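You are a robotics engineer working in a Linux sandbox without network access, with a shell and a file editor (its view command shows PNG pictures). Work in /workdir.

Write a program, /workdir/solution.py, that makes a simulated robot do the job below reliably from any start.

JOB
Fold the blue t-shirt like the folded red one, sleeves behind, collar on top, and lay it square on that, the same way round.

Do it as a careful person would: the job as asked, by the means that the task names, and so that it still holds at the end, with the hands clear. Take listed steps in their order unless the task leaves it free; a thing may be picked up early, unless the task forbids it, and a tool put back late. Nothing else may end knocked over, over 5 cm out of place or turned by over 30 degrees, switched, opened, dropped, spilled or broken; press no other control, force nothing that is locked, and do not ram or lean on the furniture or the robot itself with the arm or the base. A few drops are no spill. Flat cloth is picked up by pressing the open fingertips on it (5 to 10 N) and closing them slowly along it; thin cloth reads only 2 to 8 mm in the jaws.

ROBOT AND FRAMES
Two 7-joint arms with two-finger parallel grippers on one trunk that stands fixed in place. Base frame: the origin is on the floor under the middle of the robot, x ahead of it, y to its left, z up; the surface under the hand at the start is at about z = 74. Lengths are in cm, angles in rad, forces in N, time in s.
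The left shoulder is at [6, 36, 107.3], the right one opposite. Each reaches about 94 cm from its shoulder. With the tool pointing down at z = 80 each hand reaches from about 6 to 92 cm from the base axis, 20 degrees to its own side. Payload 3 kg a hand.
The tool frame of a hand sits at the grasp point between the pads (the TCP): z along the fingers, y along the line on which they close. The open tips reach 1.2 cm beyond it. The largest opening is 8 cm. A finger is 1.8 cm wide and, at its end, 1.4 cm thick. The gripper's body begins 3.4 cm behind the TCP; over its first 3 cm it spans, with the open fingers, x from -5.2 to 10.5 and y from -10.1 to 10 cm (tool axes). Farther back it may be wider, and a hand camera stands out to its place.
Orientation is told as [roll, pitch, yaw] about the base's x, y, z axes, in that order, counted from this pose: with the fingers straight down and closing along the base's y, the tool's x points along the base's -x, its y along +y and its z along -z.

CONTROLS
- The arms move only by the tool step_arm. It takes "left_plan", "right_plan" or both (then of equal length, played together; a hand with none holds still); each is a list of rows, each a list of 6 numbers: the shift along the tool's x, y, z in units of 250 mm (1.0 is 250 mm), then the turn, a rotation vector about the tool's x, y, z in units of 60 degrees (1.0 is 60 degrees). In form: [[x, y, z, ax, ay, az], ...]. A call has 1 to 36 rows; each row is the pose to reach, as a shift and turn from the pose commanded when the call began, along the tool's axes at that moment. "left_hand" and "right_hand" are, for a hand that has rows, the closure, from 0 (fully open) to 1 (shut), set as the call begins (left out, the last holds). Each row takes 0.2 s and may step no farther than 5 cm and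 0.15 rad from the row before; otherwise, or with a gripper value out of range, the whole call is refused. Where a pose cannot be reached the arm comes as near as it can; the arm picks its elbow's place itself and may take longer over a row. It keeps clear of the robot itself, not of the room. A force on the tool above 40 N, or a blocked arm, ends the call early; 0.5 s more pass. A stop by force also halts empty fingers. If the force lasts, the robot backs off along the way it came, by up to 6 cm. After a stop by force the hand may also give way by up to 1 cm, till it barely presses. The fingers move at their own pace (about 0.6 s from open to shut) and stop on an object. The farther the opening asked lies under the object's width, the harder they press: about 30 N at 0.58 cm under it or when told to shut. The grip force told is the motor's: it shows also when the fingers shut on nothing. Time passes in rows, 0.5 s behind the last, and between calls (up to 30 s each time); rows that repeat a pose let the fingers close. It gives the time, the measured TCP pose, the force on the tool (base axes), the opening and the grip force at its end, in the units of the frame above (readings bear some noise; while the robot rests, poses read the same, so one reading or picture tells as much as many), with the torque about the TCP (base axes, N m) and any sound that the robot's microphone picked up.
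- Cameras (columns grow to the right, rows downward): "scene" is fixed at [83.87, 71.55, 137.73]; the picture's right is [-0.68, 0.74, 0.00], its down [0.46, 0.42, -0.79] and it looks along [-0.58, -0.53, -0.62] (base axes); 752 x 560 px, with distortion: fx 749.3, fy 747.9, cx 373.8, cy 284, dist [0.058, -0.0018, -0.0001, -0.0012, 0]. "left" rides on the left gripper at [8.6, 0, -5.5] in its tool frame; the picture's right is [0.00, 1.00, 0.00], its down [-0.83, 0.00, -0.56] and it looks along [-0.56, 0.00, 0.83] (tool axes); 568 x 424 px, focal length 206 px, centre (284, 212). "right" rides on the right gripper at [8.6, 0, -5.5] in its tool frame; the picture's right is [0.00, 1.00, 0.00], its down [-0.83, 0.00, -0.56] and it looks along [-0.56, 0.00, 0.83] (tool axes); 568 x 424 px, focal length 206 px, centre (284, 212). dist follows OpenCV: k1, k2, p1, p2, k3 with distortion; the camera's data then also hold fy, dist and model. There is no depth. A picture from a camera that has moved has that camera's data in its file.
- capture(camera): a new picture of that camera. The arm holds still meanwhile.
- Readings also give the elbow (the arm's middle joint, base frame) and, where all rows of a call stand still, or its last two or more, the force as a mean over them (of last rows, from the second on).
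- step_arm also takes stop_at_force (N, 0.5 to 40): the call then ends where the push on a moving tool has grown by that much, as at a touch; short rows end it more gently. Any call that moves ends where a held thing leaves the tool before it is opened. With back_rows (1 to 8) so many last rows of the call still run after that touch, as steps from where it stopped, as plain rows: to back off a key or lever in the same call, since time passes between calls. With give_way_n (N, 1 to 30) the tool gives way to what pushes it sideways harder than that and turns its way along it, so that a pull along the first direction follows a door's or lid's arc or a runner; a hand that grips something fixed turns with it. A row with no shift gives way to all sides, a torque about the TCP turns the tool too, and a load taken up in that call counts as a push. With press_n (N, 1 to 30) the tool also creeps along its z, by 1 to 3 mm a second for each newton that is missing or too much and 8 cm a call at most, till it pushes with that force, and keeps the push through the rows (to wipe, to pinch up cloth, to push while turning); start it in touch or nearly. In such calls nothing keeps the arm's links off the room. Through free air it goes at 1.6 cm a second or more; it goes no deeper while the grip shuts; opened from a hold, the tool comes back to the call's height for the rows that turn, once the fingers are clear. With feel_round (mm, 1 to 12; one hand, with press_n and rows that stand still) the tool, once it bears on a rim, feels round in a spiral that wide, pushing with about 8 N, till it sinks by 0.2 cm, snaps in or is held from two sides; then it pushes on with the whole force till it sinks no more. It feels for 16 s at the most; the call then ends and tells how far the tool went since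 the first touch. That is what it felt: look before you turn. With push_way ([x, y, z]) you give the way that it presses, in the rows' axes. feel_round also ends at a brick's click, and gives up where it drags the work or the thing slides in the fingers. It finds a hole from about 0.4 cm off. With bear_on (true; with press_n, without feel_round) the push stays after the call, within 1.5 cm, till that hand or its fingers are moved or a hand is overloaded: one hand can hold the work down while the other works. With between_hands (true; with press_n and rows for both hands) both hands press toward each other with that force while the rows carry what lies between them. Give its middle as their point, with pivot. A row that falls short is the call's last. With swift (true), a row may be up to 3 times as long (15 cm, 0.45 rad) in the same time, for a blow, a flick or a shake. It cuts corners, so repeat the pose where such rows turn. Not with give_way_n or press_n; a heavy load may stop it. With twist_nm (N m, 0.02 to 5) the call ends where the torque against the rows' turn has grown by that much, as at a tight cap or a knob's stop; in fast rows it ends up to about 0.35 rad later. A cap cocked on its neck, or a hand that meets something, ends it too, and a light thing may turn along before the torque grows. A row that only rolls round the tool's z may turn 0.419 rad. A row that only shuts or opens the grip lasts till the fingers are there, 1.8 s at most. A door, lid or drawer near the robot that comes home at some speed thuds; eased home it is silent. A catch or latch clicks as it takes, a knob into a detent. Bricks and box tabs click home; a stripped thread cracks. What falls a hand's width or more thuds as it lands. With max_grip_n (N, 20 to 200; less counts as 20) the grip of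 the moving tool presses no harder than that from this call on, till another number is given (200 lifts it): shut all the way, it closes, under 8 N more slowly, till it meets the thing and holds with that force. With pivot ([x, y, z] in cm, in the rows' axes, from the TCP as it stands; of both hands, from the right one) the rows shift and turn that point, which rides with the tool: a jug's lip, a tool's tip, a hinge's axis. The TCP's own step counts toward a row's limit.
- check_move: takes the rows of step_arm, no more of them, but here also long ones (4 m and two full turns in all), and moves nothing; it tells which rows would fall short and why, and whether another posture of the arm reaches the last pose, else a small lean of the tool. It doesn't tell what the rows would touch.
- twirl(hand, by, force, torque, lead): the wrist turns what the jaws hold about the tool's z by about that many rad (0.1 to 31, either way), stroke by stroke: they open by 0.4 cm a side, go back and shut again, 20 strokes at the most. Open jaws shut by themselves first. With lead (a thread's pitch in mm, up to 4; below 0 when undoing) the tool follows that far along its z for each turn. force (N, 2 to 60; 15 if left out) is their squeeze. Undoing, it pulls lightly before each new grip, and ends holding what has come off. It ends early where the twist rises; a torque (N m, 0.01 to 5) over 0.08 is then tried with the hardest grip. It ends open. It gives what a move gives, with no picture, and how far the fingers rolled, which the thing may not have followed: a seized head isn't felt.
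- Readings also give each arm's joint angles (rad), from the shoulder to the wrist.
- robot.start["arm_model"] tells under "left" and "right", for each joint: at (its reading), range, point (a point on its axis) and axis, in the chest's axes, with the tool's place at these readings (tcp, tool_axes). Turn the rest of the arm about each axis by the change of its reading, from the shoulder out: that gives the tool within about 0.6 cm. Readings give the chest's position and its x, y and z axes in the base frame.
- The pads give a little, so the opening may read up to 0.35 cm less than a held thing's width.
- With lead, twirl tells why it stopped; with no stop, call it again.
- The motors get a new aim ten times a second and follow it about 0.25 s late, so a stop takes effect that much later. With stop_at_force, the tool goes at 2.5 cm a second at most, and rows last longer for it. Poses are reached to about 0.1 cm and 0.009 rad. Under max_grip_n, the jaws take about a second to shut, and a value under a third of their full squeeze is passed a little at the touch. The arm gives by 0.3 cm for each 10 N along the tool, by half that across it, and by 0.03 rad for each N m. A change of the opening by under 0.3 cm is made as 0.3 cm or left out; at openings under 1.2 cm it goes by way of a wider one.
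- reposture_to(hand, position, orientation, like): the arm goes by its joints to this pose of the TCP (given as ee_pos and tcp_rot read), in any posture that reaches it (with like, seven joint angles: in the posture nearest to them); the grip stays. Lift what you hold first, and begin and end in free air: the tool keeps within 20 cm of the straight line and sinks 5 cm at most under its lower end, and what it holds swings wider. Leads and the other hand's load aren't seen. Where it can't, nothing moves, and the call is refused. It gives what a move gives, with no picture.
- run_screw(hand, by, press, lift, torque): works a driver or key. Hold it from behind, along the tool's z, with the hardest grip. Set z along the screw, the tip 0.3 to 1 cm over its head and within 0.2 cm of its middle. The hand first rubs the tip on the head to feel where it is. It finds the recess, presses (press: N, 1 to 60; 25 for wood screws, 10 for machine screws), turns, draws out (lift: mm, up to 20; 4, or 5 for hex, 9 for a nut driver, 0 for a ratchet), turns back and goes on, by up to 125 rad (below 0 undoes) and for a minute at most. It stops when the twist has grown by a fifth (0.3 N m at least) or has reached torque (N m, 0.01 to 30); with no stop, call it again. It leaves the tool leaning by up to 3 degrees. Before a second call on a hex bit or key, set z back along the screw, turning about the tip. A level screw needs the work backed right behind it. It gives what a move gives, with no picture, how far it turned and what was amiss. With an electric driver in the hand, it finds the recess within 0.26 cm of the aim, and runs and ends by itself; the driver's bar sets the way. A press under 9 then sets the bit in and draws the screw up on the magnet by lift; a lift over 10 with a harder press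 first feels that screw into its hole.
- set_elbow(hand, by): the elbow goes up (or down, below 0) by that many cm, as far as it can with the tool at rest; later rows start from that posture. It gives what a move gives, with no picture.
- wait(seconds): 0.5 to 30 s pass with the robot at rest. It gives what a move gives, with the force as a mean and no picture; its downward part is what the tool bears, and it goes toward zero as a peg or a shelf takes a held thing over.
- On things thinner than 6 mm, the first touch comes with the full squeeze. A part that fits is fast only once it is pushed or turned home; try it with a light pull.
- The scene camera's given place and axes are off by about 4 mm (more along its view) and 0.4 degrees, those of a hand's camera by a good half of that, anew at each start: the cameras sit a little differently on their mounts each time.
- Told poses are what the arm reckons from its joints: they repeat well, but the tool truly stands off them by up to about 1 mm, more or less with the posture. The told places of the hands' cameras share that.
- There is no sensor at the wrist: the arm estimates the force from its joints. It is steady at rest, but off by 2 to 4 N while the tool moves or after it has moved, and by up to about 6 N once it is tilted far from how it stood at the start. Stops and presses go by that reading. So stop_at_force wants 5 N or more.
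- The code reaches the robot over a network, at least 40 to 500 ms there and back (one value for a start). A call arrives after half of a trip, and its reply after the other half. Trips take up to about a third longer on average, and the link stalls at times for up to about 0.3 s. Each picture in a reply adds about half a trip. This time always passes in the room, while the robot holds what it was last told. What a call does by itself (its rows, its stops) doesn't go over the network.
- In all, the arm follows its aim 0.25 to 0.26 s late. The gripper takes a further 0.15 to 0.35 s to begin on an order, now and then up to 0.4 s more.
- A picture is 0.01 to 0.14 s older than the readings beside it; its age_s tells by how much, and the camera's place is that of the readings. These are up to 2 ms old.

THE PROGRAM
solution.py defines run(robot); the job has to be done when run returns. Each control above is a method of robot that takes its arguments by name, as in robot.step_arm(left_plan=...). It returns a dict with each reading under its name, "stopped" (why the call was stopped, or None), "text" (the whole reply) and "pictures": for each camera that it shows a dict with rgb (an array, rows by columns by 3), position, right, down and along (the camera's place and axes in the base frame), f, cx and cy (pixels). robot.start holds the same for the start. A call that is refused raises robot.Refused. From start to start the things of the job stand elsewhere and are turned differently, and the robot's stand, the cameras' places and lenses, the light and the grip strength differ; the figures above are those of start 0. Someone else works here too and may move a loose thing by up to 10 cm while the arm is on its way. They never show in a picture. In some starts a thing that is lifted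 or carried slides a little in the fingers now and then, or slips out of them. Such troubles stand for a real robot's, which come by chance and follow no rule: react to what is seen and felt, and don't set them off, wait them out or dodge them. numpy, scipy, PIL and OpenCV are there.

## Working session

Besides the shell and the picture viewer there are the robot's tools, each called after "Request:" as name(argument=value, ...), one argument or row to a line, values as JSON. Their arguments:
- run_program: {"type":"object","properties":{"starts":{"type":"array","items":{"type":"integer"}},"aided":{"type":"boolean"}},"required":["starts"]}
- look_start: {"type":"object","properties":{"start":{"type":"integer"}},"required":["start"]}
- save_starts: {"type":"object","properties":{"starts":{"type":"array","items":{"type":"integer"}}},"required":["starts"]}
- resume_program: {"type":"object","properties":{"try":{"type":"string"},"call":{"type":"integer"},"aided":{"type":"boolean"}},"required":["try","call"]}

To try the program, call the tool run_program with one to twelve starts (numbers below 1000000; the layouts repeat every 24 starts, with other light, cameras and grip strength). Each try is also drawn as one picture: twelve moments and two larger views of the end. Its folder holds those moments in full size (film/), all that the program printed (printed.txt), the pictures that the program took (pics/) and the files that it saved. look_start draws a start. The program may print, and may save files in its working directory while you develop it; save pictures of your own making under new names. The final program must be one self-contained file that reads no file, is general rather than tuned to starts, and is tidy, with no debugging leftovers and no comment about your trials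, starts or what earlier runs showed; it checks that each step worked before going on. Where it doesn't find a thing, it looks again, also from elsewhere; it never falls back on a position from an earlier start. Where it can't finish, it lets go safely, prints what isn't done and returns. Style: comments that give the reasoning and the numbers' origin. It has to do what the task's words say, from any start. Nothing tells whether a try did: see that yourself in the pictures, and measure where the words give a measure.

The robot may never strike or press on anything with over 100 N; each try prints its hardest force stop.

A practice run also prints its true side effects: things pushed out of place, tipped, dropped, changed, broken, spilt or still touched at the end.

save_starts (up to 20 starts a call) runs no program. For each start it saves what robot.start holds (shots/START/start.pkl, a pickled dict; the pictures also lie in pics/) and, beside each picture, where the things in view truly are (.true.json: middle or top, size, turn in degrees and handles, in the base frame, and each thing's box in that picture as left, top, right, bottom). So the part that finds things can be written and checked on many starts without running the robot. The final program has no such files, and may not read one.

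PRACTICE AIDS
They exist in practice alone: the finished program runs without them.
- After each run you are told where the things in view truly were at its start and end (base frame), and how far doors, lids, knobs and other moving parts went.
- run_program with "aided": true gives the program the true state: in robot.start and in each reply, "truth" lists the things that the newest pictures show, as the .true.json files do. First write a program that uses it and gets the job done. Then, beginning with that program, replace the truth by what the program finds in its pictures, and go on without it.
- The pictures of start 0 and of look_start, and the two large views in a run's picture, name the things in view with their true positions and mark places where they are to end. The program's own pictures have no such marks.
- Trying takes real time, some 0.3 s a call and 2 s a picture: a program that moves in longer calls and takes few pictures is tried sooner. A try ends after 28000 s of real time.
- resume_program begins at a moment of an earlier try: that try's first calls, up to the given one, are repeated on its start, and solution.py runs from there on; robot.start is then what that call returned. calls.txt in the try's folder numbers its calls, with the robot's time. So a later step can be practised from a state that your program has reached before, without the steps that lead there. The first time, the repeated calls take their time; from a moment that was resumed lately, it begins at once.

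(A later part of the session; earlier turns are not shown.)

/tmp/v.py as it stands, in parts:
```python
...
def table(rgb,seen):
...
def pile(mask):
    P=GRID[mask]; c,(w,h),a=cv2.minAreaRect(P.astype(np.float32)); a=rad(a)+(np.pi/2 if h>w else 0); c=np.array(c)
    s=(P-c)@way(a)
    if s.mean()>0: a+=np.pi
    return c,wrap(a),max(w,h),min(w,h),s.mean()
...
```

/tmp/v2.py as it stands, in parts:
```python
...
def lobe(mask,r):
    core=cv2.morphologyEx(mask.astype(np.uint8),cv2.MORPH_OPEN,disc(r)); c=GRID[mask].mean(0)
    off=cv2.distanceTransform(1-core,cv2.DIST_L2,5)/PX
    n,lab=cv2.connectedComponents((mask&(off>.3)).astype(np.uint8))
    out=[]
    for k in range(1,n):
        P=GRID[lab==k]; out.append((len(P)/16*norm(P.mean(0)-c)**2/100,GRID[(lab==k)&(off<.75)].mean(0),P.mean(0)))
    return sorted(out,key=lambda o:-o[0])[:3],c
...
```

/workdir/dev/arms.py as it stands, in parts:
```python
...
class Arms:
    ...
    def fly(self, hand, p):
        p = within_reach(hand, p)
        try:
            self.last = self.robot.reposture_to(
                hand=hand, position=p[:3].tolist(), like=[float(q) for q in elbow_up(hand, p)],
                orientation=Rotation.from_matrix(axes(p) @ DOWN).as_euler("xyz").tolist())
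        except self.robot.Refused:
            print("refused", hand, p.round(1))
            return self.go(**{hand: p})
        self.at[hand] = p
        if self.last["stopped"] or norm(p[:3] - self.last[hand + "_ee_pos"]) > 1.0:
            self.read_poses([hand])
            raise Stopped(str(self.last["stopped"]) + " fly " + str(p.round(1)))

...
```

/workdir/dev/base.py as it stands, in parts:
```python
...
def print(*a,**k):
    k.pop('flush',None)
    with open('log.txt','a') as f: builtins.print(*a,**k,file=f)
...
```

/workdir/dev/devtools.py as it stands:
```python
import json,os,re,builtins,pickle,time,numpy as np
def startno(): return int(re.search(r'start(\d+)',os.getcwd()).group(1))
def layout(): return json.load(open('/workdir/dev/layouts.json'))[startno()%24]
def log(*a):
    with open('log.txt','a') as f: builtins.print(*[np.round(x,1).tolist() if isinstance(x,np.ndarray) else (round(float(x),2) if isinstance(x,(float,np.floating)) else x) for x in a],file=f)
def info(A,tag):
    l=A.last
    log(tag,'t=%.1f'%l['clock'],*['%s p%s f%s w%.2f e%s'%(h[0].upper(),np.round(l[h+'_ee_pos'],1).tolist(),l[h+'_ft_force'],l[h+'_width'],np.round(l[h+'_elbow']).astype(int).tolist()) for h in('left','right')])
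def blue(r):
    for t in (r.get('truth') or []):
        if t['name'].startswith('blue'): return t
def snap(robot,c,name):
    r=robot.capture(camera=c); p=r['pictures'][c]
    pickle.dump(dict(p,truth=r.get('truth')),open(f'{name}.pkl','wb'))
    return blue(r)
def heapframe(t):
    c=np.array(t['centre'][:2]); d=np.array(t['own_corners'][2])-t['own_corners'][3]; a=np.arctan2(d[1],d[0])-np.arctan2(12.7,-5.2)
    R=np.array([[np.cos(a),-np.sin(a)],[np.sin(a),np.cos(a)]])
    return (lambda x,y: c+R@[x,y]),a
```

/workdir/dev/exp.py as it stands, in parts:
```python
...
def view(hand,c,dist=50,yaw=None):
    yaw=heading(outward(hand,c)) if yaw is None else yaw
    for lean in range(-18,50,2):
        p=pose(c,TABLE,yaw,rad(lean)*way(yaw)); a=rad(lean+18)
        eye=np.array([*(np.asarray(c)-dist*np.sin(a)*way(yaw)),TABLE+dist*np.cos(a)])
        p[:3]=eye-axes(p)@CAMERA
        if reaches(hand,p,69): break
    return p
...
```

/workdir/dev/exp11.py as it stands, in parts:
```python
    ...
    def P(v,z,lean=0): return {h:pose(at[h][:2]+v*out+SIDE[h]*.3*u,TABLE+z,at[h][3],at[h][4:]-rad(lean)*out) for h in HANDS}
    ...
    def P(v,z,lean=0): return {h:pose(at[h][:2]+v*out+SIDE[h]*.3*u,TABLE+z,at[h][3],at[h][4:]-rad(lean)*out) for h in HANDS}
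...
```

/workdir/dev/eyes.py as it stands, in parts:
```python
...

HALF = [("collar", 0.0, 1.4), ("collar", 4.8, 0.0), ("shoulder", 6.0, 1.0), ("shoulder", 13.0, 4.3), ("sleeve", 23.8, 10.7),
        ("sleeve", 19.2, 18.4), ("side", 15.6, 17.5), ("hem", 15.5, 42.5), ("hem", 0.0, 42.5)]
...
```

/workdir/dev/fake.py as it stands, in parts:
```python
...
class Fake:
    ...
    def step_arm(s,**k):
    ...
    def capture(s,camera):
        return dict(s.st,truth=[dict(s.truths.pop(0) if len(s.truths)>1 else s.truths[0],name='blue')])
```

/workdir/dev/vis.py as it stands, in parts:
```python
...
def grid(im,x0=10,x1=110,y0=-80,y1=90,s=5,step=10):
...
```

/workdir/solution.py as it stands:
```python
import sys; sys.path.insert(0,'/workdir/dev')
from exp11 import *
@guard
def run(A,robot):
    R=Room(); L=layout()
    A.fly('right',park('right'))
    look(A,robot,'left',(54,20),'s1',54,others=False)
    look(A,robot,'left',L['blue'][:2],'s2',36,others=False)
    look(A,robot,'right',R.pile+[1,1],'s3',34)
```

View /tmp/c.png

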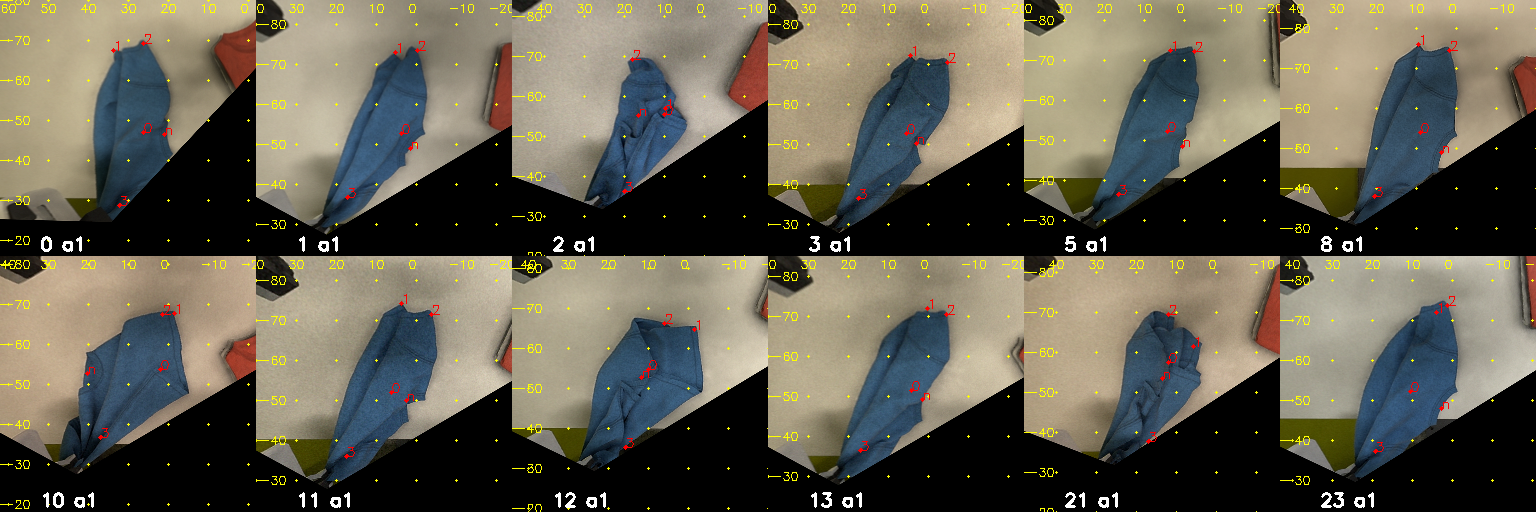

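```bash
mkdir -p /workdir/src; cd /workdir/src
cat > 1_arms.py <<'EOF'
"""Fold the blue t-shirt like the red one and lay it square on the pile.

1. Spread: lift the heap by the lobe that sticks out, take the end that hangs lowest with the
   other hand, and lay the shirt out between both hands until it lies flat and face up.
2. Fold: pinch it along each side, lift till side and sleeve hang, and lay it down on them.
3. Stack: pinch the strip across its middle, so that the lower half hangs behind the upper one,
   and lay both on the pile with the collar on top.

The shirt is looked at after every step, and a step that went wrong is done again.
Lengths are in cm and in the base frame, angles in rad unless they go through rad().
"""
import cv2
import numpy as np
from scipy.spatial.transform import Rotation

rad, norm = np.radians, np.linalg.norm

# ---------------------------------------------------------------------------- plane geometry


def unit(v):
    return np.asarray(v, float) / max(norm(v), 1e-9)


def heading(v):
    return float(np.arctan2(v[1], v[0]))


def way(angle):
    return np.array([np.cos(angle), np.sin(angle)])


def across(v):
    """The direction to the left of v."""
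    return np.array([-v[1], v[0]])


def wrap(angle, near=0.0, period=2 * np.pi):
    return (angle - near + period / 2) % period - period / 2 + near


def turned(points, angle):
    c, s = np.cos(angle), np.sin(angle)
    return np.asarray(points) @ np.array([[c, s], [-s, c]])


# -------------------------------------------------------------------------------------- arms

HANDS = ("left", "right")
SIDE = {"left": 1.0, "right": -1.0}
OTHER = {"left": "right", "right": "left"}
# From the robot's data: shoulders, table height, tool axes at zero angles, the hand camera's
# place, and the corners of the gripper's body (wide along y, the camera's housing along x).
SHOULDER = {"left": np.array([6.0, 36.0, 107.3]), "right": np.array([6.0, -36.0, 107.3])}
TABLE = 74.0
DOWN = np.diag([-1.0, 1.0, -1.0])
CAMERA = np.array([8.6, 0.0, -5.5])
BODY = np.array([[x, side * y, -3.4] for side in (1, -1)
                 for x, y in ((3, 10.1), (-3, 10.1), (3, 6), (-3, 6), (10.5, 2), (-5.2, 3))])


class Setback(Exception):
    """A step did not work; the hands let go and the shirt is looked at anew."""


def pose(xy, z, yaw, lean=(0.0, 0.0)):
    """A hand's pose. lean is the way that the fingertips swing out, as long as their angle."""
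    return np.array([xy[0], xy[1], z, yaw, lean[0], lean[1]], float)


def shifted(p, xy=(0.0, 0.0), z=0.0):
    return p + [xy[0], xy[1], z, 0, 0, 0]


def axes(p):
    """The tool's axes as columns."""
    return (Rotation.from_rotvec([p[5], -p[4], 0]) * Rotation.from_rotvec([0, 0, p[3]])).as_matrix() @ DOWN


def outward(hand, xy):
    return unit(np.asarray(xy[:2]) - SHOULDER[hand][:2])


def wrist(hand, p):
    """The wrist's centre seen from the shoulder: 20.7 behind the TCP and 8.8 aside (arm model)."""
    z = axes(p)[:, 2]
    flange = p[:3] - 20.7 * z - SHOULDER[hand]
    return flange - 8.8 * unit(flange - (flange @ z) * z)


def reaches(hand, p, margin=0.0):
    """The elbow's range lets the wrist come 71 from the shoulder; a little is kept in hand."""
    return norm(wrist(hand, p)) < 70.3 - margin


def within_reach(hand, p):
    """The pose, leaning outward (or, close by, inward) as far as it takes to reach it."""
    q = p.copy()
    while not reaches(hand, q) and norm(q[4:]) < rad(72):
        q[4:] += rad(1) * outward(hand, p)
    while norm(wrist(hand, q)) < 23.5 and norm(q[4:]) < rad(72):
        q[4:] -= rad(1) * outward(hand, p)
    return q


def free_yaw(hand, xy, yaw):
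    """The nearest yaw that the last joint allows: 45 - 164 to 45 + 164 degrees right of the arm."""
    middle = heading(outward(hand, xy)) - rad(45)
    return float(np.clip(yaw, middle - rad(155), middle + rad(155)))


def elbow_up(hand, p):
    """Joint angles near the posture with the elbow on top, which stays clear of the table."""
    w = wrist(hand, p)
    upper, fore, span = 32.66, 39.28, np.clip(norm(w), 22.0, 71.0)  # link lengths, arm model
    # 0.467 and 0.255 are the angles by which the elbow's offsets skew the two links.
    bend = np.pi + 0.467 - np.arccos((upper ** 2 + fore ** 2 - span ** 2) / (2 * upper * fore))
    dip = np.arccos(w[2] / norm(w)) - np.arccos((upper ** 2 + span ** 2 - fore ** 2) / (2 * upper * span)) - 0.255
    swing = heading(w)
    return [float(q) for q in (-SIDE[hand] * swing, dip, 0.0, bend, 0.0,
                               np.pi - dip - bend - p[4:] @ way(swing), SIDE[hand] * (p[3] - swing))]


def camera_pose(hand, centre, distance, yaw):
    """The pose from which the hand's camera sees centre in the part that the fingers leave free.

    That part lies about 18 degrees ahead of the fingers' direction. Leaning back by as much
    looks straight down; the hand leans forward only as far as reach demands.
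    """
    for lean in range(-18, 50, 2):
        p, slant = pose(centre, TABLE, yaw, rad(lean) * way(yaw)), rad(lean + 18)
        eye = np.r_[np.asarray(centre) - distance * np.sin(slant) * way(yaw), TABLE + distance * np.cos(slant)]
        p[:3] = eye - axes(p) @ CAMERA
        if reaches(hand, p, 1.3):
            break
    return p


class Arms:
    """Moves the hands by poses in the base frame and keeps their bodies off what lies below."""

    def __init__(self, robot):
        self.robot, self.last = robot, robot.wait(seconds=0.5)
        self.ground = lambda points: np.full(len(points), TABLE)
        self.at = {hand: pose((0, 0), 0, 0) for hand in HANDS}
        self.read_poses(HANDS)

    def read_poses(self, hands):
        for hand in hands:
            turn = Rotation.from_euler("xyz", self.last[hand + "_tcp_rot"]).as_matrix()
            lean = np.arccos(np.clip(turn[2, 2], -1, 1)) * unit(-turn[:2, 2])
            upright = Rotation.from_rotvec([lean[1], -lean[0], 0]).as_matrix().T @ turn
            yaw = wrap(heading(upright[:, 0]), self.at[hand][3])
            self.at[hand] = np.array([*self.last[hand + "_ee_pos"], yaw, *lean])

    def holds(self, hand):
        """Cloth reads 2 mm or more in the shut jaws, nothing reads 0."""
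        return 0.1 < self.last[hand + "_width"] < 2.5

    def headroom(self, p):
        body = p[:3] + BODY @ axes(p).T
        return (body[:, 2] - self.ground(body[:, :2])).min()

    def feasible(self, hand, p):
        p = within_reach(hand, p)
        return shifted(p, z=max(0.0, 0.6 - self.headroom(p)))

    def rows(self, ways, speed):
        """Cuts the hands' ways into equally many rows of 0.2 s, within the limits of a row."""
        most_turn = 0.36 if speed > 24 else 0.14
        rows = {hand: [self.at[hand]] for hand in ways}
        for goals in zip(*ways.values()):
            legs = {hand: (rows[hand][-1], self.feasible(hand, goal)) for hand, goal in zip(ways, goals)}
            count = max(max(norm(b[:3] - a[:3]) / (0.2 * speed), 1.03 * norm(b[3:] - a[3:]) / most_turn)
                        for a, b in legs.values())
            count = max(1, int(np.ceil(count - 1e-6)))
            for n in range(count, count + 12):
                cut = {hand: [a] + [self.feasible(hand, a + (b - a) * i / n) for i in range(1, n + 1)]
                       for hand, (a, b) in legs.items()}
                if all(Rotation.from_matrix(axes(p).T @ axes(q)).magnitude() < most_turn + 0.005
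                       and norm(q[:3] - p[:3]) < (14.9 if speed > 24 else 4.95)
                       for leg in cut.values() for p, q in zip(leg, leg[1:])):
                    break
            for hand in ways:
                rows[hand] += cut[hand][1:]
        return {hand: r[1:] for hand, r in rows.items()}

    def go(self, *stations, speed=22.0, opening=None, rest=0, **options):
        """Goes through the stations, each a dict of poses by hand. True if a touch ended it.

        speed is in cm/s (above 24 the rows are swift); opening is set as the move begins.
        """
        hands = list(stations[0])
        rows = self.rows({hand: [station[hand] for station in stations] for hand in hands}, speed)
        rows = {hand: r + [r[-1]] * rest for hand, r in rows.items()}
        if speed > 24:
            options["swift"] = True
        if opening is not None:
            options.update({hand + "_hand": 1.0 - opening / 8.0 for hand in hands})
        for first in range(0, len(rows[hands[0]]), 36):
            plans = {}
            for hand in hands:
                back, origin = axes(self.at[hand]).T, self.at[hand][:3]
                plans[hand + "_plan"] = [
                    [*map(float, back @ (p[:3] - origin) / 25.0),
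                     *map(float, Rotation.from_matrix(back @ axes(p)).as_rotvec() / rad(60))]
                    for p in rows[hand][first:first + 36]]
            try:
                self.last = self.robot.step_arm(**plans, **options)
            except self.robot.Refused as refusal:
                raise Setback(f"a move was refused: {refusal}")
            for hand in hands:
                self.at[hand] = rows[hand][first:first + 36][-1].copy()
            miss = max(norm(self.at[hand][:3] - self.last[hand + "_ee_pos"]) for hand in hands)
            why, pressed = self.last["stopped"], "press_n" in options
            if why or pressed or miss > 1.0:
                self.read_poses(hands)
            if why and "as was asked" in why:
                return True
            if why or (miss > 2.0 and not pressed):
                raise Setback(why or "an arm fell short")
        return False

    def fly(self, hand, p):
        """A move of an empty hand through free air that ends with the elbow on top."""
        p = self.feasible(hand, p)
        if norm(p[:3] - self.at[hand][:3]) < 0.5 and norm(p[3:] - self.at[hand][3:]) < 0.02:
            return
        try:
            self.last = self.robot.reposture_to(
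                hand=hand, position=p[:3].tolist(), like=elbow_up(hand, p),
                orientation=Rotation.from_matrix(axes(p) @ DOWN).as_euler("xyz").tolist())
        except self.robot.Refused:
            self.go({hand: p})
            return
        self.at[hand] = p
        if self.last["stopped"] or norm(p[:3] - self.last[hand + "_ee_pos"]) > 1.0:
            self.read_poses([hand])
            raise Setback(self.last["stopped"] or "an arm fell short")

    def now(self, hands, xy=(0.0, 0.0), z=0.0):
        """A station: the hands' present poses, shifted."""
        return {hand: shifted(self.at[hand], xy, z) for hand in hands}

    def park(self, hand):
        """In front of its own shoulder, as at the start: out of the other hand's way and view."""
        self.fly(hand, pose((42, SIDE[hand] * 36), 106, 0))

EOF
cat > 2_eyes.py <<'EOF'

# ------------------------------------------------------------------------------------ seeing

# Pictures are redrawn as a map of the table: 4 cells per cm, far side up, left side left.
CELLS = 4.0
MAP, X_FAR, Y_LEFT = (440, 720), 120.0, 100.0
FREE_ROWS = 0.62  # the fingers show in the rest of a hand's picture


def to_xy(cells):
    cells = np.asarray(cells, float)
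    return np.stack([X_FAR - cells[..., 1] / CELLS, Y_LEFT - cells[..., 0] / CELLS], -1)


def to_cell(xy):
    xy = np.asarray(xy, float)
    return np.stack([Y_LEFT - xy[..., 1], X_FAR - xy[..., 0]], -1) * CELLS


GRID = to_xy(np.stack(np.meshgrid(np.arange(MAP[1]), np.arange(MAP[0])), -1))


def project(picture, points):
    d = points - picture["position"]
    depth = np.maximum(d @ picture["along"], 1e-3)
    x, y = d @ picture["right"] / depth, d @ picture["down"] / depth
    if "dist" in picture:
        k1, k2, p1, p2, k3 = picture["dist"]
        r2 = np.minimum(x * x + y * y, 4.0)
        g = 1 + k1 * r2 + k2 * r2 ** 2 + k3 * r2 ** 3
        x, y = x * g + 2 * p1 * x * y + p2 * (r2 + 2 * x * x), y * g + p1 * (r2 + 2 * y * y) + 2 * p2 * x * y
    return np.stack([picture["f"] * x + picture["cx"], picture.get("fy", picture["f"]) * y + picture["cy"]], -1)


def plan_view(picture, z, grid=GRID):
    """The colours at the grid's points at height z, and which of them the picture shows."""
    pixels = np.clip(project(picture, np.dstack([grid, np.full(grid.shape[:2], z)])), -9, 9999).astype(np.float32)
    rows, columns = picture["rgb"].shape[:2]
    seen = (pixels >= 1).all(-1) & (pixels[..., 0] < columns - 2) & (pixels[..., 1] < FREE_ROWS * rows)
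    return cv2.remap(np.asarray(picture["rgb"], np.float32), pixels, None, cv2.INTER_LINEAR), seen


def disc(radius):
    n = 2 * int(round(radius * CELLS)) + 1
    return cv2.getStructuringElement(cv2.MORPH_ELLIPSE, (n, n))


def opened(mask, radius):
    return cv2.morphologyEx(mask.astype(np.uint8), cv2.MORPH_OPEN, disc(radius)) > 0


def grown(mask, radius):
    return cv2.dilate(mask.astype(np.uint8), disc(radius)) > 0


def area(mask):
    return mask.sum() / CELLS ** 2


def largest(mask):
    n, labels, stats, _ = cv2.connectedComponentsWithStats(mask.astype(np.uint8))
    return labels == 1 + np.argmax(stats[1:, 4]) if n > 1 else np.zeros(mask.shape, bool)


def blue_mask(picture, z):
    """Colours are told by ratios, which hold in shadow and under the cameras' colour casts."""
    rgb, seen = plan_view(picture, z)
    r, g, b = cv2.GaussianBlur(rgb, (0, 0), 0.8).transpose(2, 0, 1)
    return largest(opened(((b - r) / (b + r + 10) > 0.13) & (b > g) & seen, 0.3))


def red_mask(picture, z):
    rgb, seen = plan_view(picture, z)
    r, g, b = cv2.GaussianBlur(rgb, (0, 0), 0.8).transpose(2, 0, 1)
    return largest(opened((r > 1.75 * g + 5) & (r > 1.75 * b + 5) & seen, 0.5))


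def wholly_seen(mask, picture, z):
    return mask.any() and plan_view(picture, z)[1][grown(mask, 0.5)].all()


def table_bounds(picture):
    """x of the near edge and y of the wall on the left: the longest steps in the plan view."""
    rgb, seen = plan_view(picture, TABLE)
    xs, ys = GRID[:, 0, 0], GRID[0, :, 1]
    rgb = cv2.GaussianBlur(rgb, (0, 0), 1.0)
    light = np.where(seen, np.log(rgb.sum(2) + 10), np.nan)
    step = (light[:-4] - light[4:])[:, abs(ys - 15) < 20]  # the top is lighter than the floor
    edge = xs[2:-2][np.argmax(np.median(np.nan_to_num(step), 1) * (np.isfinite(step).mean(1) > 0.9))]
    band = (xs > edge + 8) & (xs < edge + 35)
    colour, seen = np.log(rgb[band] + 5), seen[band]
    step = norm(colour[:, :-6] - colour[:, 6:], axis=2) * (seen[:, :-6] & seen[:, 6:])
    return edge, ys[3:-3][np.argmax(np.percentile(step, 35, axis=0) * (ys[3:-3] > 45))]


def lobes(mask):
    """Where parts stick out of a heap, the boldest first: (root, direction outward) for each.

    A disc of 3.5 cm radius fits into the heap's bulk but not into a sleeve or a corner.
    """
    bulk, middle = opened(mask, 3.5), GRID[mask].mean(0)
    off = cv2.distanceTransform((~bulk).astype(np.uint8), cv2.DIST_L2, 5) / CELLS
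    count, labels = cv2.connectedComponents((mask & (off > 0.3)).astype(np.uint8))
    found = []
    for label in range(1, count):
        part, root = GRID[labels == label], GRID[(labels == label) & (off < 0.75)]
        if len(root):
            found.append((len(part) * norm(part.mean(0) - middle) ** 2, root.mean(0)))
    return [(root, unit(root - middle)) for _, root in sorted(found, key=lambda lobe: -lobe[0])]


def resample(corners, step):
    """Points at even steps round a polygon, and the edge that each lies on."""
    ring = np.vstack([corners, corners[:1]])
    run = np.r_[0, np.cumsum(norm(np.diff(ring, axis=0), axis=1))]
    at = np.arange(step / 2, run[-1], step)
    return np.stack([np.interp(at, run, ring[:, k]) for k in (0, 1)], -1), np.searchsorted(run, at) - 1


def normals(ring, span):
    t = np.roll(ring, -span, 0) - np.roll(ring, span, 0)
    turning = np.sign(cv2.contourArea(ring.astype(np.float32), True))
    return turning * np.stack([t[:, 1], -t[:, 0]], -1) / np.maximum(norm(t, axis=1), 1e-9)[:, None]


def outline(mask):
    rings, _ = cv2.findContours(mask.astype(np.uint8), cv2.RETR_EXTERNAL, cv2.CHAIN_APPROX_NONE)
    return resample(to_xy(max(rings, key=len)[:, 0]), 0.5)[0]


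# The flat shirt's left half, as measured in a plan view: the edge that begins at each corner,
# the corner's distance s down from the collar's tips and v from the middle line.
HALF = [("collar", 1.4, 0.0), ("collar", 0.0, 4.8), ("shoulder", 1.0, 6.0), ("shoulder", 4.3, 13.0),
        ("sleeve", 10.7, 23.8), ("sleeve", 18.4, 19.2), ("side", 17.5, 15.6), ("hem", 42.5, 15.5), ("hem", 42.5, 0.0)]
LENGTH, HALF_WIDTH = HALF[-2][1:]
CORNERS = np.array([(-s, v) for _, s, v in HALF] + [(-s, -v) for _, s, v in HALF[-2:0:-1]])
PATTERN, _edge = resample(CORNERS, 1.0)
PATTERN_PART = np.array([name for name, _, _ in HALF[:-1] + HALF[-2::-1]])[_edge]
PATTERN_NORMALS = normals(PATTERN, 1)


class Shirt:
    """The flat shirt's pattern, fitted to those stretches of the mask's outline that match it."""

    def __init__(self, mask, origin, angle):
        self.mask, self.ring = mask, outline(mask)
        facing = normals(self.ring, 3)
        for gate in (3.0, 2.0, 1.5, 1.0, 1.0, 0.8, 0.8):
            p, n = origin + turned(PATTERN, angle), turned(PATTERN_NORMALS, angle)
            gap = norm(p[:, None] - self.ring, axis=2) + 9 * (n @ facing.T < 0.87)  # within 30 degrees
            self.hit = gap.min(1) < gate
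            q, p, n = self.ring[gap.argmin(1)][self.hit], p[self.hit], n[self.hit]
            if len(p) < 8:
                break
            lever = p - p.mean(0)
            slopes = np.c_[n, (lever[:, 0] * n[:, 1] - lever[:, 1] * n[:, 0]) / 15]
            step = np.linalg.solve(slopes.T @ slopes + 0.3 * np.eye(3), slopes.T @ ((q - p) * n).sum(1))
            origin, angle = p.mean(0) + step[:2] + turned(origin - p.mean(0), step[2] / 15), angle + step[2] / 15
        self.origin, self.angle = origin, wrap(angle)
        self.up, self.left = way(angle), across(way(angle))
        body = np.zeros(MAP, np.uint8)
        cv2.fillPoly(body, [np.round(to_cell(origin + turned(CORNERS, angle))).astype(np.int32)], 1)
        self.stray = area(mask & ~grown(body, 1.0))

    @classmethod
    def find(cls, mask):
        """Pairs of like-facing outline and pattern points vote for a place at every turn."""
        ring, guesses = outline(mask), []
        facing, middle = normals(ring, 3), PATTERN.mean(0)
        for angle in rad(np.arange(0, 360, 6)):
            i, j = np.nonzero(turned(PATTERN_NORMALS, angle) @ facing.T > 0.97)
            votes, xs, ys = np.histogram2d(*(ring[j] - turned(PATTERN[i] - middle, angle)).T,
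                                           bins=[c + np.arange(-40, 41) for c in ring.mean(0)])
            votes = cv2.GaussianBlur(votes, (0, 0), 1.0)
            a, b = np.unravel_index(votes.argmax(), votes.shape)
            guesses.append((votes.max(), np.array([xs[a], ys[b]]) + 0.5 - turned(middle, angle), angle))
        fits = [cls(mask, origin, angle) for _, origin, angle in sorted(guesses, key=lambda g: -g[0])[:16]]
        return max(fits, key=lambda fit: fit.hit.sum() - 0.1 * fit.stray)

    def at(self, s, v):
        return self.origin - s * self.up + v * self.left

    def own(self, xy):
        d = np.asarray(xy) - self.origin
        return np.stack([-d @ self.up, d @ self.left], -1)

    def shows(self, part, side=0, below=0.0):
        """The share of that part's edge which the outline follows."""
        return self.hit[(PATTERN_PART == part) & (PATTERN[:, 1] * side >= 0) & (-PATTERN[:, 0] >= below)].mean()

    def hem_shows(self):
        return self.shows("hem") > 0.55 and min(self.shows("side", side, 30) for side in (1, -1)) > 0.4

    def is_flat(self):
        return (self.shows("hem") > 0.7 and self.shows("collar") > 0.5 and self.stray < 15
                and all(self.shows("side", side) > 0.6 and self.shows("shoulder", side) > 0.3 for side in (1, -1)))

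    def extreme(self, near, direction, within=4.0):
        """The outline's point that lies farthest that way, of those around near."""
        distance = norm(self.ring - near, axis=1)
        points = self.ring[distance < max(within, distance.min() + 1)]
        return points[np.argmax(points @ direction)]

    def edge(self, side, first, last):
        """How far the outline lies from the middle line, at each cm of s from first to last."""
        s, v = self.own(self.ring).T
        return np.array([np.max(side * v[abs(s - at) < 0.6], initial=0.0) for at in np.arange(first, last + 0.1)])


def face_up(picture, shirt):
    return True


class Pile:
    """The red shirt: middle, direction of its collar, size, and the height of its top."""

    top = TABLE + 4.2  # two folded shirts

    def __init__(self, mask):
        points = GRID[mask]
        middle, (a, b), angle = cv2.minAreaRect(points.astype(np.float32))
        angle = rad(angle) + (np.pi / 2 if b > a else 0)
        along = (points - middle) @ way(angle)
        # The fold fills its end of the rectangle; collar and sloping shoulders leave gaps.
        if (along > along.max() - 1.3).sum() > (along < along.min() + 1.3).sum():
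            angle += np.pi
        self.angle = wrap(angle)
        self.up, self.left = way(angle), across(way(angle))
        # The mask misses the shaded, rounded rim and the collar's thin tips.
        self.middle = np.array(middle) + 0.4 * self.up
        self.length, self.width = max(a, b) + 1.7, min(a, b) + 1.4

    def distance(self, xy):
        """From the pile's rim, with 0.7 allowed for the shirt beneath, which lies a little askew."""
        d = abs(turned(np.asarray(xy) - self.middle, -self.angle)) - [self.length / 2 + 0.7, self.width / 2 + 0.7]
        return norm(np.maximum(d, 0), axis=-1)

    def corners(self):
        return self.middle + turned([(a * self.length / 2, b * self.width / 2) for a in (1, -1) for b in (1, -1)],
                                    self.angle)

EOF
cat > 3_job.py <<'EOF'

# ----------------------------------------------------------------------------------- the job

FLAT, HEAP = TABLE + 0.5, TABLE + 1.5  # heights at which the cloth's outline is seen
TOUCH = TABLE + 1.9                    # TCP height with the tips (1.2 beyond it) on two layers


def side_by_side(middle, up, half_span, z, forward=0.0):
    """Both hands close together across the strip, closing along it.

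    Their bodies are 10 thick, so they lean apart by 22 degrees, the cameras on the outside.
    """
    left = across(up)
    return {hand: pose(middle + SIDE[hand] * half_span * left, z, heading(up) - SIDE[hand] * np.pi / 2,
                       rad(forward) * up - SIDE[hand] * rad(22) * left) for hand in HANDS}


class Job:
    def __init__(self, robot):
        self.robot, self.arms = robot, Arms(robot)
        self.edge = self.wall = self.pile = self.hem = None

    # ---- looking

    def look(self, hand, centre, distance, yaw=0.0):
        if not self.arms.holds(OTHER[hand]):
            self.arms.park(OTHER[hand])
        self.arms.fly(hand, camera_pose(hand, centre, distance, yaw))
        return self.robot.capture(camera=hand)["pictures"][hand]

    def search(self, name, colour_mask, z, views):
        """Tries the views, then others all over the table, till one shows the whole thing."""
        views = list(views) + [("left", (58, 20), 54), ("right", (58, -25), 54), ("left", (66, 38), 50)]
        for _ in range(7):
            if not views:
                break
            hand, centre, distance = views.pop(0)
            picture = self.look(hand, centre, distance)
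            mask = colour_mask(picture, z)
            if area(mask) > 60:
                if wholly_seen(mask, picture, z):
                    return picture, mask
                middle = GRID[mask].mean(0)
                views.insert(0, ("left" if middle[1] > -8 else "right", middle, min(distance + 8, 54)))
        raise Setback(f"the {name} shirt was not found")

    def find_pile(self, near):
        self.pile = Pile(self.search("red", red_mask, Pile.top - 0.6, [("right", near, 34)])[1])
        self.arms.ground = lambda xy: np.where(self.pile.distance(xy) < 1, Pile.top, TABLE)

    def find_shirt(self, near, distance=46, z=FLAT):
        return self.search("blue", blue_mask, z, [("left" if near[1] > -8 else "right", near, distance)])

    def survey(self):
        """Finds table, pile and shirt, and picks the place for folding. Returns where the shirt is."""
        picture = self.look("left", (54, 20), 54)
        self.edge, self.wall = table_bounds(picture)
        red, blue = red_mask(picture, Pile.top), blue_mask(picture, HEAP)
        self.find_pile(GRID[red].mean(0) if area(red) > 30 else (58, -25))
        # Both hands work well along y = 17 with the hem at x = 44.5. The shirt moves left to keep
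        # its sleeve (24) or at least its body off the pile, and nearer by as much, for reach.
        rim = self.pile.corners()[:, 1].max()
        y = min(max(17, min(rim + 26, 27), rim + 16.5), self.wall - 33)
        self.hem = np.array([max(self.edge + 3, 44.5 - max(y - 17, 0)), y])
        return GRID[blue].mean(0) if area(blue) > 30 else self.hem + (20, 0)

    # ---- pinching and letting go

    def pinch_pose(self, hand, xy, closing, width, yaw=None, swings=(0, 15, -15, 30, -30), z=TOUCH):
        """The most upright pose that reaches xy with fingers and body clear, or None.

        The hand leans across its closing line first, which keeps both tips on the cloth.
        """
        out = outward(hand, xy)
        for swing in swings:
            line = turned(closing, rad(swing))
            first = wrap(heading(line) - np.pi / 2, heading(out) if yaw is None else yaw, np.pi)
            tips = xy + np.outer([-1, 1], line) * (width / 2 + 0.7)
            if tips[:, 0].min() < self.edge + 1.5 or (z < Pile.top and self.pile.distance(tips).min() < 1.0):
                continue
            for turn in (first, first - np.pi, first + np.pi):
                for tip in (0, 8, 16):
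                    for lean in range(0, 44, 2):
                        p = pose(xy, z, turn, rad(lean) * np.sign(way(turn) @ out) * way(turn)
                                 + rad(tip) * np.sign(line @ out) * line)
                        if reaches(hand, p):
                            break
                    if (reaches(hand, p) and free_yaw(hand, xy, turn) == turn and self.arms.headroom(p) > 0.8
                            and (p[:3] + BODY @ axes(p).T)[:, 1].max() < self.wall - 2):
                        return p
        return None

    def hover(self, poses):
        for hand, p in poses.items():
            self.arms.fly(hand, shifted(p, z=11))

    def pinch(self, poses, width, slides=None):
        """Presses the open tips on the cloth with 6 N and closes them along it.

        With a slide of half the opening one finger stands still and the other gathers the cloth.
        """
        arms, slides = self.arms, slides or {hand: np.zeros(2) for hand in poses}
        arms.go({hand: shifted(p, z=5) for hand, p in poses.items()}, poses, opening=width, speed=15)
        arms.go(arms.now(poses), rest=3, press_n=6)
        arms.go(*[{hand: shifted(arms.at[hand], share * slides[hand]) for hand in poses} for share in (0.3, 0.8, 1)],
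                opening=0, rest=2)
        self.check_hold(poses)

    def check_hold(self, hands):
        for hand in hands:
            if not self.arms.holds(hand):
                raise Setback(f"the {hand} hand has no cloth in it")

    def let_go(self, backs, width=4.0):
        """Opens and draws back along the cloth before rising, so that the pinched pleat falls flat."""
        self.arms.go(*[{hand: shifted(self.arms.at[hand], share * back, z) for hand, back in backs.items()}
                       for share, z in ((0, 0), (0, 0), (0.5, 0), (1, 0), (1.3, 3), (1.3, 7), (1.3, 11))],
                     opening=width)

    def clear_hands(self):
        """After a setback: sets down what is held, opens, and takes the hands away."""
        arms = self.arms
        for hand in HANDS:
            try:
                if arms.holds(hand) and arms.at[hand][2] > TABLE + 14:
                    arms.go({hand: pose(self.hem + (20, SIDE[hand] * 14), TABLE + 12, arms.at[hand][3])})
            except Setback:
                pass
            try:
                arms.go(arms.now([hand]), opening=5, rest=3)
                arms.go(arms.now([hand], (0, SIDE[hand] * 4), max(2.0, 95 - arms.at[hand][2])))
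                arms.park(hand)
            except Setback as setback:
                print(f"The {hand} hand could not be taken away: {setback}")

    # ---- spreading

    def hang(self, x, height, yaws):
        """Lifts the cloth between both hands and draws it taut; returns their span."""
        arms, y = self.arms, self.hem[1]
        span = max(norm(arms.at["left"][:2] - arms.at["right"][:2]) - 3, 24)
        arms.go(arms.now(HANDS, z=12),
                {hand: pose((x, y + SIDE[hand] * span / 2), TABLE + height, yaws[hand]) for hand in HANDS})
        arms.go({hand: shifted(arms.at[hand], (0, SIDE[hand] * (54 - span) / 2)) for hand in HANDS}, stop_at_force=5)
        self.check_hold(HANDS)
        return arms.at["left"][1] - arms.at["right"][1] - 1.5

    def sweep(self, span, yaws, path, speed):
        """Carries the taut edge along a path of (x, height, forward lean in degrees)."""
        self.arms.go(*[{hand: pose((x, self.hem[1] + SIDE[hand] * span / 2), TABLE + z, yaws[hand], (rad(lean), 0))
                        for hand in HANDS} for x, z, lean in path], speed=speed)
        self.check_hold(HANDS)

    def lay_away(self, yaws):
        """The hanging end lands near the robot and the held edge is drawn away over it."""
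        x = max(self.edge, self.hem[0] - 4.5)
        span = self.hang(x + 4, 38, yaws)
        self.sweep(span, yaws, [(x + 3, 33, 0), (x + 9, 28, 0), (x + 20, 18, 0), (x + 32, 7, 0), (x + 36, 3, 0)], 22)
        self.let_go({hand: np.array([1.0, 0.0]) for hand in HANDS})

    def lay_toward(self, yaws):
        """Held by the hem: a swing throws the collar out, and the rest is drawn flat from there."""
        x = self.hem[0]
        span, far = self.hang(max(x + 6.5, 46), 48, yaws), min(x + LENGTH, 86)
        self.sweep(span, yaws, [(far, 45, 0), (far - 10.5, 30, 0), (x + 17.5, 18, 0), (x + 7.5, 7, 10),
                                (x + 3.5, 3, 15)], 70)
        self.sweep(span, yaws, [(x + 1.5, 2.6, 15)], 22)
        self.let_go({hand: np.array([-1.0, 0.0]) for hand in HANDS})

    def take_two(self, corners, inwards):
        """Pinches two corners; returns the yaws with which they hang untwisted, or None."""
        turn = wrap(np.pi / 2 - heading(corners["left"] - corners["right"]))
        poses = {hand: self.pinch_pose(hand, corners[hand] + 1.3 * inwards[hand], inwards[hand], 4.0,
                                       -SIDE[hand] * rad(60) - turn) for hand in HANDS}
        if abs(turn) > rad(110) or any(p is None for p in poses.values()):
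            return None
        self.hover(poses)
        self.pinch(poses, 4.0, {hand: 1.5 * inwards[hand] for hand in HANDS})
        return {hand: free_yaw(hand, self.hem + (25, SIDE[hand] * 15), poses[hand][3] + turn) for hand in HANDS}

    def lay_by_hem(self, shirt, turn_over):
        sides = {hand: SIDE[hand] * (-1 if turn_over else 1) for hand in HANDS}
        inwards = {hand: unit(shirt.up - side * shirt.left) for hand, side in sides.items()}
        yaws = self.take_two({hand: shirt.extreme(shirt.at(LENGTH, side * HALF_WIDTH), -inwards[hand])
                              for hand, side in sides.items()}, inwards)
        if yaws:
            self.lay_toward(yaws)
        return bool(yaws)

    def lay_by_corners(self, mask):
        """Cloth that was held by opposite corners lies doubled: takes its left end and its apex."""
        points = GRID[mask]
        corners = {"left": points[np.argmax(points @ (0.3, 1))], "right": points[np.argmin(points @ (1, 0.3))]}
        if norm(corners["left"] - corners["right"]) < 24:
            return False
        yaws = self.take_two(corners, {hand: unit(points[norm(points - c, axis=1) < 5].mean(0) - c)
                                       for hand, c in corners.items()})
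        if yaws:
            self.lay_away(yaws)
        return bool(yaws)

    def lay_by_ends(self, places):
        """The left hand shakes the shirt out and trails it; the right one takes the far end."""
        arms, shoulder = self.arms, SHOULDER["left"][:2]
        swings = (0, 20, -20, 40, -40, 60, -60, 90)
        choices = [(self.pinch_pose("left", xy, out, 4.4, swings=swings, z=TOUCH + 0.8), out) for xy, out in places]
        p, out = next((choice for choice in choices if choice[0] is not None), (None, None))
        if p is None:
            return False
        arms.park("right")
        self.hover({"left": p})
        self.pinch({"left": p}, 4.4)
        # Trail along the line from the shoulder that passes nearest to the pile with 11 to spare.
        line = next((a for a in rad(np.arange(-32, 20))
                     if self.pile.distance(shoulder + np.outer(np.arange(40, 85, 2), way(a))).min() > 11), rad(20))
        far = next((r for r in range(74, 62, -1) if norm(shoulder + r * way(line) - SHOULDER["right"][:2]) < 82), 62)
        yaw = free_yaw("left", shoulder + way(line), p[3] + wrap(line - rad(60) - heading(out)))

        def trail(*path):
            return [{"left": pose(shoulder + (far + r) * way(line), TABLE + z, yaw)} for r, z in path]

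        arms.go(arms.now(["left"], z=16), *trail((-4, 54)))
        arms.go(*trail((-4, 44), (-4, 56), (-4, 44), (-4, 56)), speed=62, rest=3)
        arms.go(*trail((0, 48), (10, 47), (6, 40), (-10, 24), (-26, 13), (-37, 11)), speed=20)
        self.check_hold(["left"])
        picture = self.look("right", shoulder + (far - 4) * way(line), 40,
                            heading(outward("right", shoulder + far * way(line))))
        points = GRID[blue_mask(picture, FLAT)]
        if len(points) < 60 * CELLS ** 2:
            raise Setback("the trailed shirt was not seen")
        tip = points[np.argmax(points @ way(line - rad(25)))]
        tip = tip + 2 * unit(points[norm(points - tip, axis=1) < 5].mean(0) - tip)
        p = self.pinch_pose("right", tip, way(line), 4.4, swings=swings, z=TOUCH + 0.5)
        if p is None:
            raise Setback("the shirt's end is out of reach")
        self.hover({"right": p})
        self.pinch({"right": p}, 4.4)
        self.lay_away({"left": rad(-50), "right": rad(30)})
        return True

    def in_place(self, shirt):
        off = shirt.at(LENGTH, 0) - self.hem
        return abs(off[0]) < 4 and abs(off[1]) < 5 and abs(shirt.angle) < rad(10)

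    def spread(self, near):
        """Returns the shirt once it lies flat and face up at the place for folding."""
        lays = 0
        for _ in range(12):
            picture, mask = self.find_shirt(near)
            near, shirt, lays = self.hem + (19, 0), Shirt.find(mask), lays + 1
            places = []
            if shirt.is_flat():
                right_way_up = face_up(picture, shirt)
                if right_way_up and self.in_place(shirt):
                    return shirt
                if self.lay_by_hem(shirt, not right_way_up):
                    continue
                # With the wearer's right sleeve in the left hand the shirt lands face up.
                out = shirt.left * (1 if right_way_up else -1)
                places = [(shirt.extreme(shirt.at(13, 0) + 20 * out, out, 6) - 2 * out, out)]
            elif area(mask) > 500 and lays < 5:
                if shirt.hem_shows() and self.lay_by_hem(shirt, abs(shirt.angle) > np.pi / 2):
                    continue
                if self.lay_by_corners(mask):
                    continue
            if not places:
                mask = self.find_shirt(GRID[mask].mean(0), 36, HEAP)[1]
            lays = 0
            if not self.lay_by_ends(places + [(root + across(out), turned(out, rad(8))) for root, out in lobes(mask)]):
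                raise Setback("no part of the shirt can be pinched")
        raise Setback("the shirt did not come to lie flat")

    # ---- folding

    def fold_under(self, shirt, side, drag=0.0):
        arms, out, width = self.arms, side * shirt.left, 3.8
        line = self.pile.width / 2
        poses = {"left": self.pinch_pose("left", shirt.at(7, side * line), out, width, 0.0, (0,)),
                 "right": pose(shirt.at(37, side * line), TOUCH, shirt.angle, rad(15) * shirt.up)}
        if poses["left"] is None:
            raise Setback("the shoulder is out of reach")
        self.hover(poses)
        self.pinch(poses, width, {hand: -out * (width / 2 - 0.2) for hand in HANDS})
        held = arms.now(HANDS)

        def path(*points):
            return [{hand: pose(p[:2] + v * out + SIDE[hand] * 0.3 * shirt.up, TABLE + z, p[3], p[4:] - rad(lean) * out)
                     for hand, p in held.items()} for v, z, lean in points]

        k = drag
        arms.go(*path((-2.5 + 0.2 * k, 6, 0), (-7 + 0.5 * k, 11.5, 0), (-13 + k, 16.5, 0)), speed=14, rest=2)
        self.check_hold(HANDS)
        arms.go(*path((-12 + k, 14, 0), (-8 + k, 9, 3), (-3.5 + k, 4.8, 8), (0.5 + k, 3.2, 14)), speed=14, rest=1)
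        arms.go(*path(*[(0.5 + k, 3.2, 14)] * 3, (2.5 + k, 3.2, 14), (4.5 + k, 4, 14), (5.5 + k, 10, 5)),
                opening=width, speed=14)
        return Shirt(self.find_shirt(shirt.at(22, 0), 42)[1], shirt.origin + k * out, shirt.angle)

    def stack(self, shirt):
        pass


def run(robot):
    job = Job(robot)
    near = job.survey()
    shirt = job.spread(near)
EOF
cat > /workdir/dev/hook.py <<'EOF'

# ---- dev hook
import sys, pickle, traceback
sys.path.insert(0, '/workdir/dev')
from devtools import log, blue, startno
_n = [0]
def _state(A):
    l = A.last
    return ' '.join('%s%s y%d l%s w%.2f' % (h[0].upper(), np.round(l[h+'_ee_pos'], 1).tolist(), np.degrees(A.at[h][3]), np.round(np.degrees(A.at[h][4:])).astype(int).tolist(), l[h+'_width']) for h in HANDS)
def _look(self, hand, centre, distance, yaw=0.0):
    if not self.arms.holds(OTHER[hand]): self.arms.park(OTHER[hand])
    self.arms.fly(hand, camera_pose(hand, centre, distance, yaw))
    r = self.robot.capture(camera=hand); p = r['pictures'][hand]; _n[0] += 1
    pickle.dump(dict(p, truth=r.get('truth'), centre=list(centre)), open('p%d.pkl' % _n[0], 'wb'))
    t = blue(r)
    log('p%d' % _n[0], hand, 't', self.arms.last['clock'], *([] if not t else ['top', t['top_z'], 'own', np.array(t['own_corners']), 'neck', np.array(t['neck'])]))
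    return p
Job.look = _look
def _wrap(name, after=None):
    f = getattr(Job, name)
    def g(self, *a, **k):
        if not after: log(name)
        r = f(self, *a, **k)
        if after: log('  ', name, *after(self, r))
        return r
    setattr(Job, name, g)
for _m in [m for m in vars(Job) if m.startswith('lay_by') or m in ('fold_under', 'stack', 'clear_hands', 'fetch')]: _wrap(_m)
_wrap('pinch', lambda s, r: [_state(s.arms)])
_wrap('hang', lambda s, r: [r])
_wrap('survey', lambda s, r: [s.edge, s.wall, s.pile.middle, np.degrees(s.pile.angle), s.pile.length, s.pile.width, 'hem', s.hem])
def describe(s):
    log('   fit', s.origin, np.degrees(s.angle), 'area', area(s.mask), 'stray', s.stray, 'hem/col/sides/sh', np.array([s.shows('hem'), s.shows('collar')] + [s.shows(p, k) for p in ('side', 'shoulder') for k in (1, -1)]))
_find = Shirt.find.__func__
def _f(cls, mask):
    s = _find(cls, mask); describe(s); return s
Shirt.find = classmethod(_f)
_init = Setback.__init__
def _si(self, why):
    _init(self, why); log('SETBACK', why[:200], [f.name for f in traceback.extract_stack()[-7:-1] if f.name != 'g'])
Setback.__init__ = _si
def edges(s):
    log('   L', s.edge(1, 4, 41)[::4], 'R', s.edge(-1, 4, 41)[::4], 'origin', s.origin, np.degrees(s.angle), 'end', s.own(s.ring)[:, 0].max())
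def guarded(f):
    def run(robot):
        try: f(robot)
        except Exception: log('CRASH', traceback.format_exc()[-700:])
    return run
run = guarded(run)
EOF
cat > /workdir/mk.sh <<'EOF'
#!/bin/bash
# mk.sh final | mk.sh [extra.py]
cd /workdir
if [ "$1" = final ]; then cat src/1_arms.py src/2_eyes.py src/3_job.py > solution.py
else cat src/1_arms.py src/2_eyes.py src/3_job.py dev/hook.py $1 > solution.py; fi
python3 -c "import ast;ast.parse(open('solution.py').read())"; cat src/1_arms.py src/2_eyes.py src/3_job.py > dev/sol.py
EOF
chmod +x /workdir/mk.sh; cd /workdir; ./mk.sh; ls runs/025_start5/pics | head; cat runs/025_start5/calls.txt | cut -c1-150 | tail -5
cat > /tmp/t.py <<'EOF'
import sys,glob,pickle,json; sys.path.insert(0,'/workdir/dev')
from sol import *
L=json.load(open('/workdir/dev/layouts.json'))
for d in sorted(glob.glob('/workdir/runs/028_*')):
    n=int(d.split('start')[1]); l=L[n]; ld=lambda k:pickle.load(open(f'{d}/{k}.pkl','rb'))
    p=ld('s3'); m=red_mask(p,77.6); P=Pile(m); s1=ld('s1')
    sc=[]
    for z in np.arange(75,82,.25):
        a,b=red_mask(p,z),red_mask(s1,z); both=plan_view(s1,z)[1]&plan_view(p,z)[1]; sc.append((a&b&both).sum()/max(((a|b)&both).sum(),1))
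    print(n,np.round(table_bounds(s1),1),turned(P.middle-l['pile'][:2],-P.angle).round(1),round(np.degrees(P.angle)-l['yaw'],1),round(P.length,1),round(P.width,1),wholly_seen(m,p,77.6),75+.25*np.argmax(sc),round(max(sc),2))
for d in sorted(glob.glob('/workdir/runs/010_*')):
    o=[]
    for k in ('a2','a3'):
        p=pickle.load(open(f'{d}/{k}.pkl','rb')); m=blue_mask(p,74.5); s=Shirt.find(m); o+=[k,int(area(m)),s.hem_shows(),s.is_flat(),wholly_seen(m,p,74.5),int(s.stray)]
    print(d[-7:],*o)
EOF
python3 /tmp/t.py
```

```text
048_left.json
048_left.png
050_left.json
050_left.png
065_left.json
065_left.png
066_left.json
066_left.png
080_left.json
080_left.png
72 170.4 s reposture_to
73 170.5 s capture
74 170.7 s capture
75 174.2 s reposture_to
76 174.3 s capture
0 [29.8 84. ] [-0.5 -0.1] 0.3 22.7 18.9 True 76.25 0.9
10 [35.2 59. ] [-0.1  0.4] -0.4 22.8 19.2 True 77.25 0.91
12 [39.5 54. ] [-0.2 -0.3] 1.2 22.9 19.0 True 77.5 0.96
13 [34.8 54. ] [-0.1  0.1] 1.0 22.7 18.7 True 77.75 0.92
18 [39.5 54.5] [0.2 0.1] 0.9 22.7 18.7 True 77.0 0.94
19 [29.8 54. ] [-0.1 -0.2] 1.2 22.7 18.7 True 77.0 0.95
2 [30. 64.] [ 0.3 -0.2] 1.2 22.6 18.7 True 76.25 0.95
21 [35. 59.] [-0.1 -0.1] 1.6 22.9 19.0 True 77.0 0.96
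23 [44.5 59.5] [-0.1  0.1] 0.2 22.4 18.7 True 77.25 0.97
3 [39.5 53.8] [-0.1  0. ] 0.6 23.0 19.1 True 77.5 0.95
7 [39.2 54.2] [0.4 0.2] 1.0 22.9 19.1 True 77.75 0.91
8 [45. 69.] [-0.1 -0. ] 0.9 22.8 19.0 True 77.5 0.96
_start1 a2 983 True False True 1 a3 1343 True True True 1
start10 a2 1007 True False True 5 a3 1310 True False True 0
start11 a2 961 True False True 4 a3 1321 True True True 2
start16 a2 999 True False True 0 a3 1327 True False True 3
_start2 a2 959 True False True 4 a3 1302 True True True 0
_start3 a2 1077 True False True 11 a3 1352 True True True 0
_start4 a2 1068 True False True 1 a3 1373 True False True 1
_start5 a2 1077 True False True 0 a3 1342 True False True 6
_start6 a2 984 True False True 4 a3 1370 True False True 2
_start7 a2 998 True False True 0 a3 1370 True False True 2
_start8 a2 1003 True False True 2 a3 1346 True True True 0
_start9 a2 1028 True False True 0 a3 1307 True True True 0
```

```bash
cd /workdir; cat > /tmp/t.py <<'EOF'
import sys,glob,pickle,json; sys.path.insert(0,'/workdir/dev')
from sol import *
for d in sorted(glob.glob('/workdir/runs/010_*')):
    p=pickle.load(open(f'{d}/a3.pkl','rb')); m=blue_mask(p,74.5); s=Shirt.find(m)
    print(d[-7:],np.round([s.shows('hem'), s.shows('collar')] + [s.shows(p, k) for p in ('side', 'shoulder') for k in (1, -1)],2),s.edge(1,20,40)[::10].round(1),s.edge(-1,20,40)[::10].round(1),s.own(s.ring)[:,0].min().round(1),s.own(s.ring)[:,0].max().round(1))
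EOF
python3 /tmp/t.py
```

```text
_start1 [1.   1.   1.   1.   0.4  0.71] [15.4 15.5 15.9] [15.7 15.7 15.6] 0.2 42.8
start10 [1.   0.23 1.   1.   0.65 0.52] [15.5 15.6 15.7] [15.7 15.7 15.4] 0.9 43.5
start11 [0.97 1.   0.92 1.   0.35 0.71] [15.5 15.6 15.1] [15.8 15.5 15.7] 0.3 42.6
start16 [1.   1.   1.   1.   0.15 0.76] [15.4 15.6 15.2] [15.6 15.5 15.7] -0.2 43.0
_start2 [1.   0.62 1.   1.   0.55 0.48] [15.4 15.3 15.6] [15.5 15.7 15.5] 0.7 42.5
_start3 [1.   0.77 1.   1.   0.7  0.67] [15.6 15.3 15.8] [15.9 15.7 15.5] 0.2 42.9
_start4 [1.   0.85 1.   1.   0.15 0.67] [15.7 15.8 16. ] [15.9 15.7 16.1] -0.0 43.0
_start5 [1.   1.   0.96 1.   0.15 0.71] [15.4 15.6 15.6] [15.7 15.4 15.6] 0.0 43.0
_start6 [1.   1.   1.   1.   0.2  0.43] [15.7 15.9 15.8] [16.1 15.9 15.8] -0.1 43.0
_start7 [1.   1.   0.96 1.   0.3  0.52] [15.8 15.6 15.4] [15.8 15.4 15.6] -0.1 43.0
_start8 [1.   0.69 1.   1.   0.45 0.67] [15.5 15.7 15.9] [15.8 15.8 15.6] 0.5 42.8
_start9 [1.   0.62 1.   1.   0.7  0.71] [15.5 15.2 15.7] [15.6 15.5 15.3] 0.6 42.9
```

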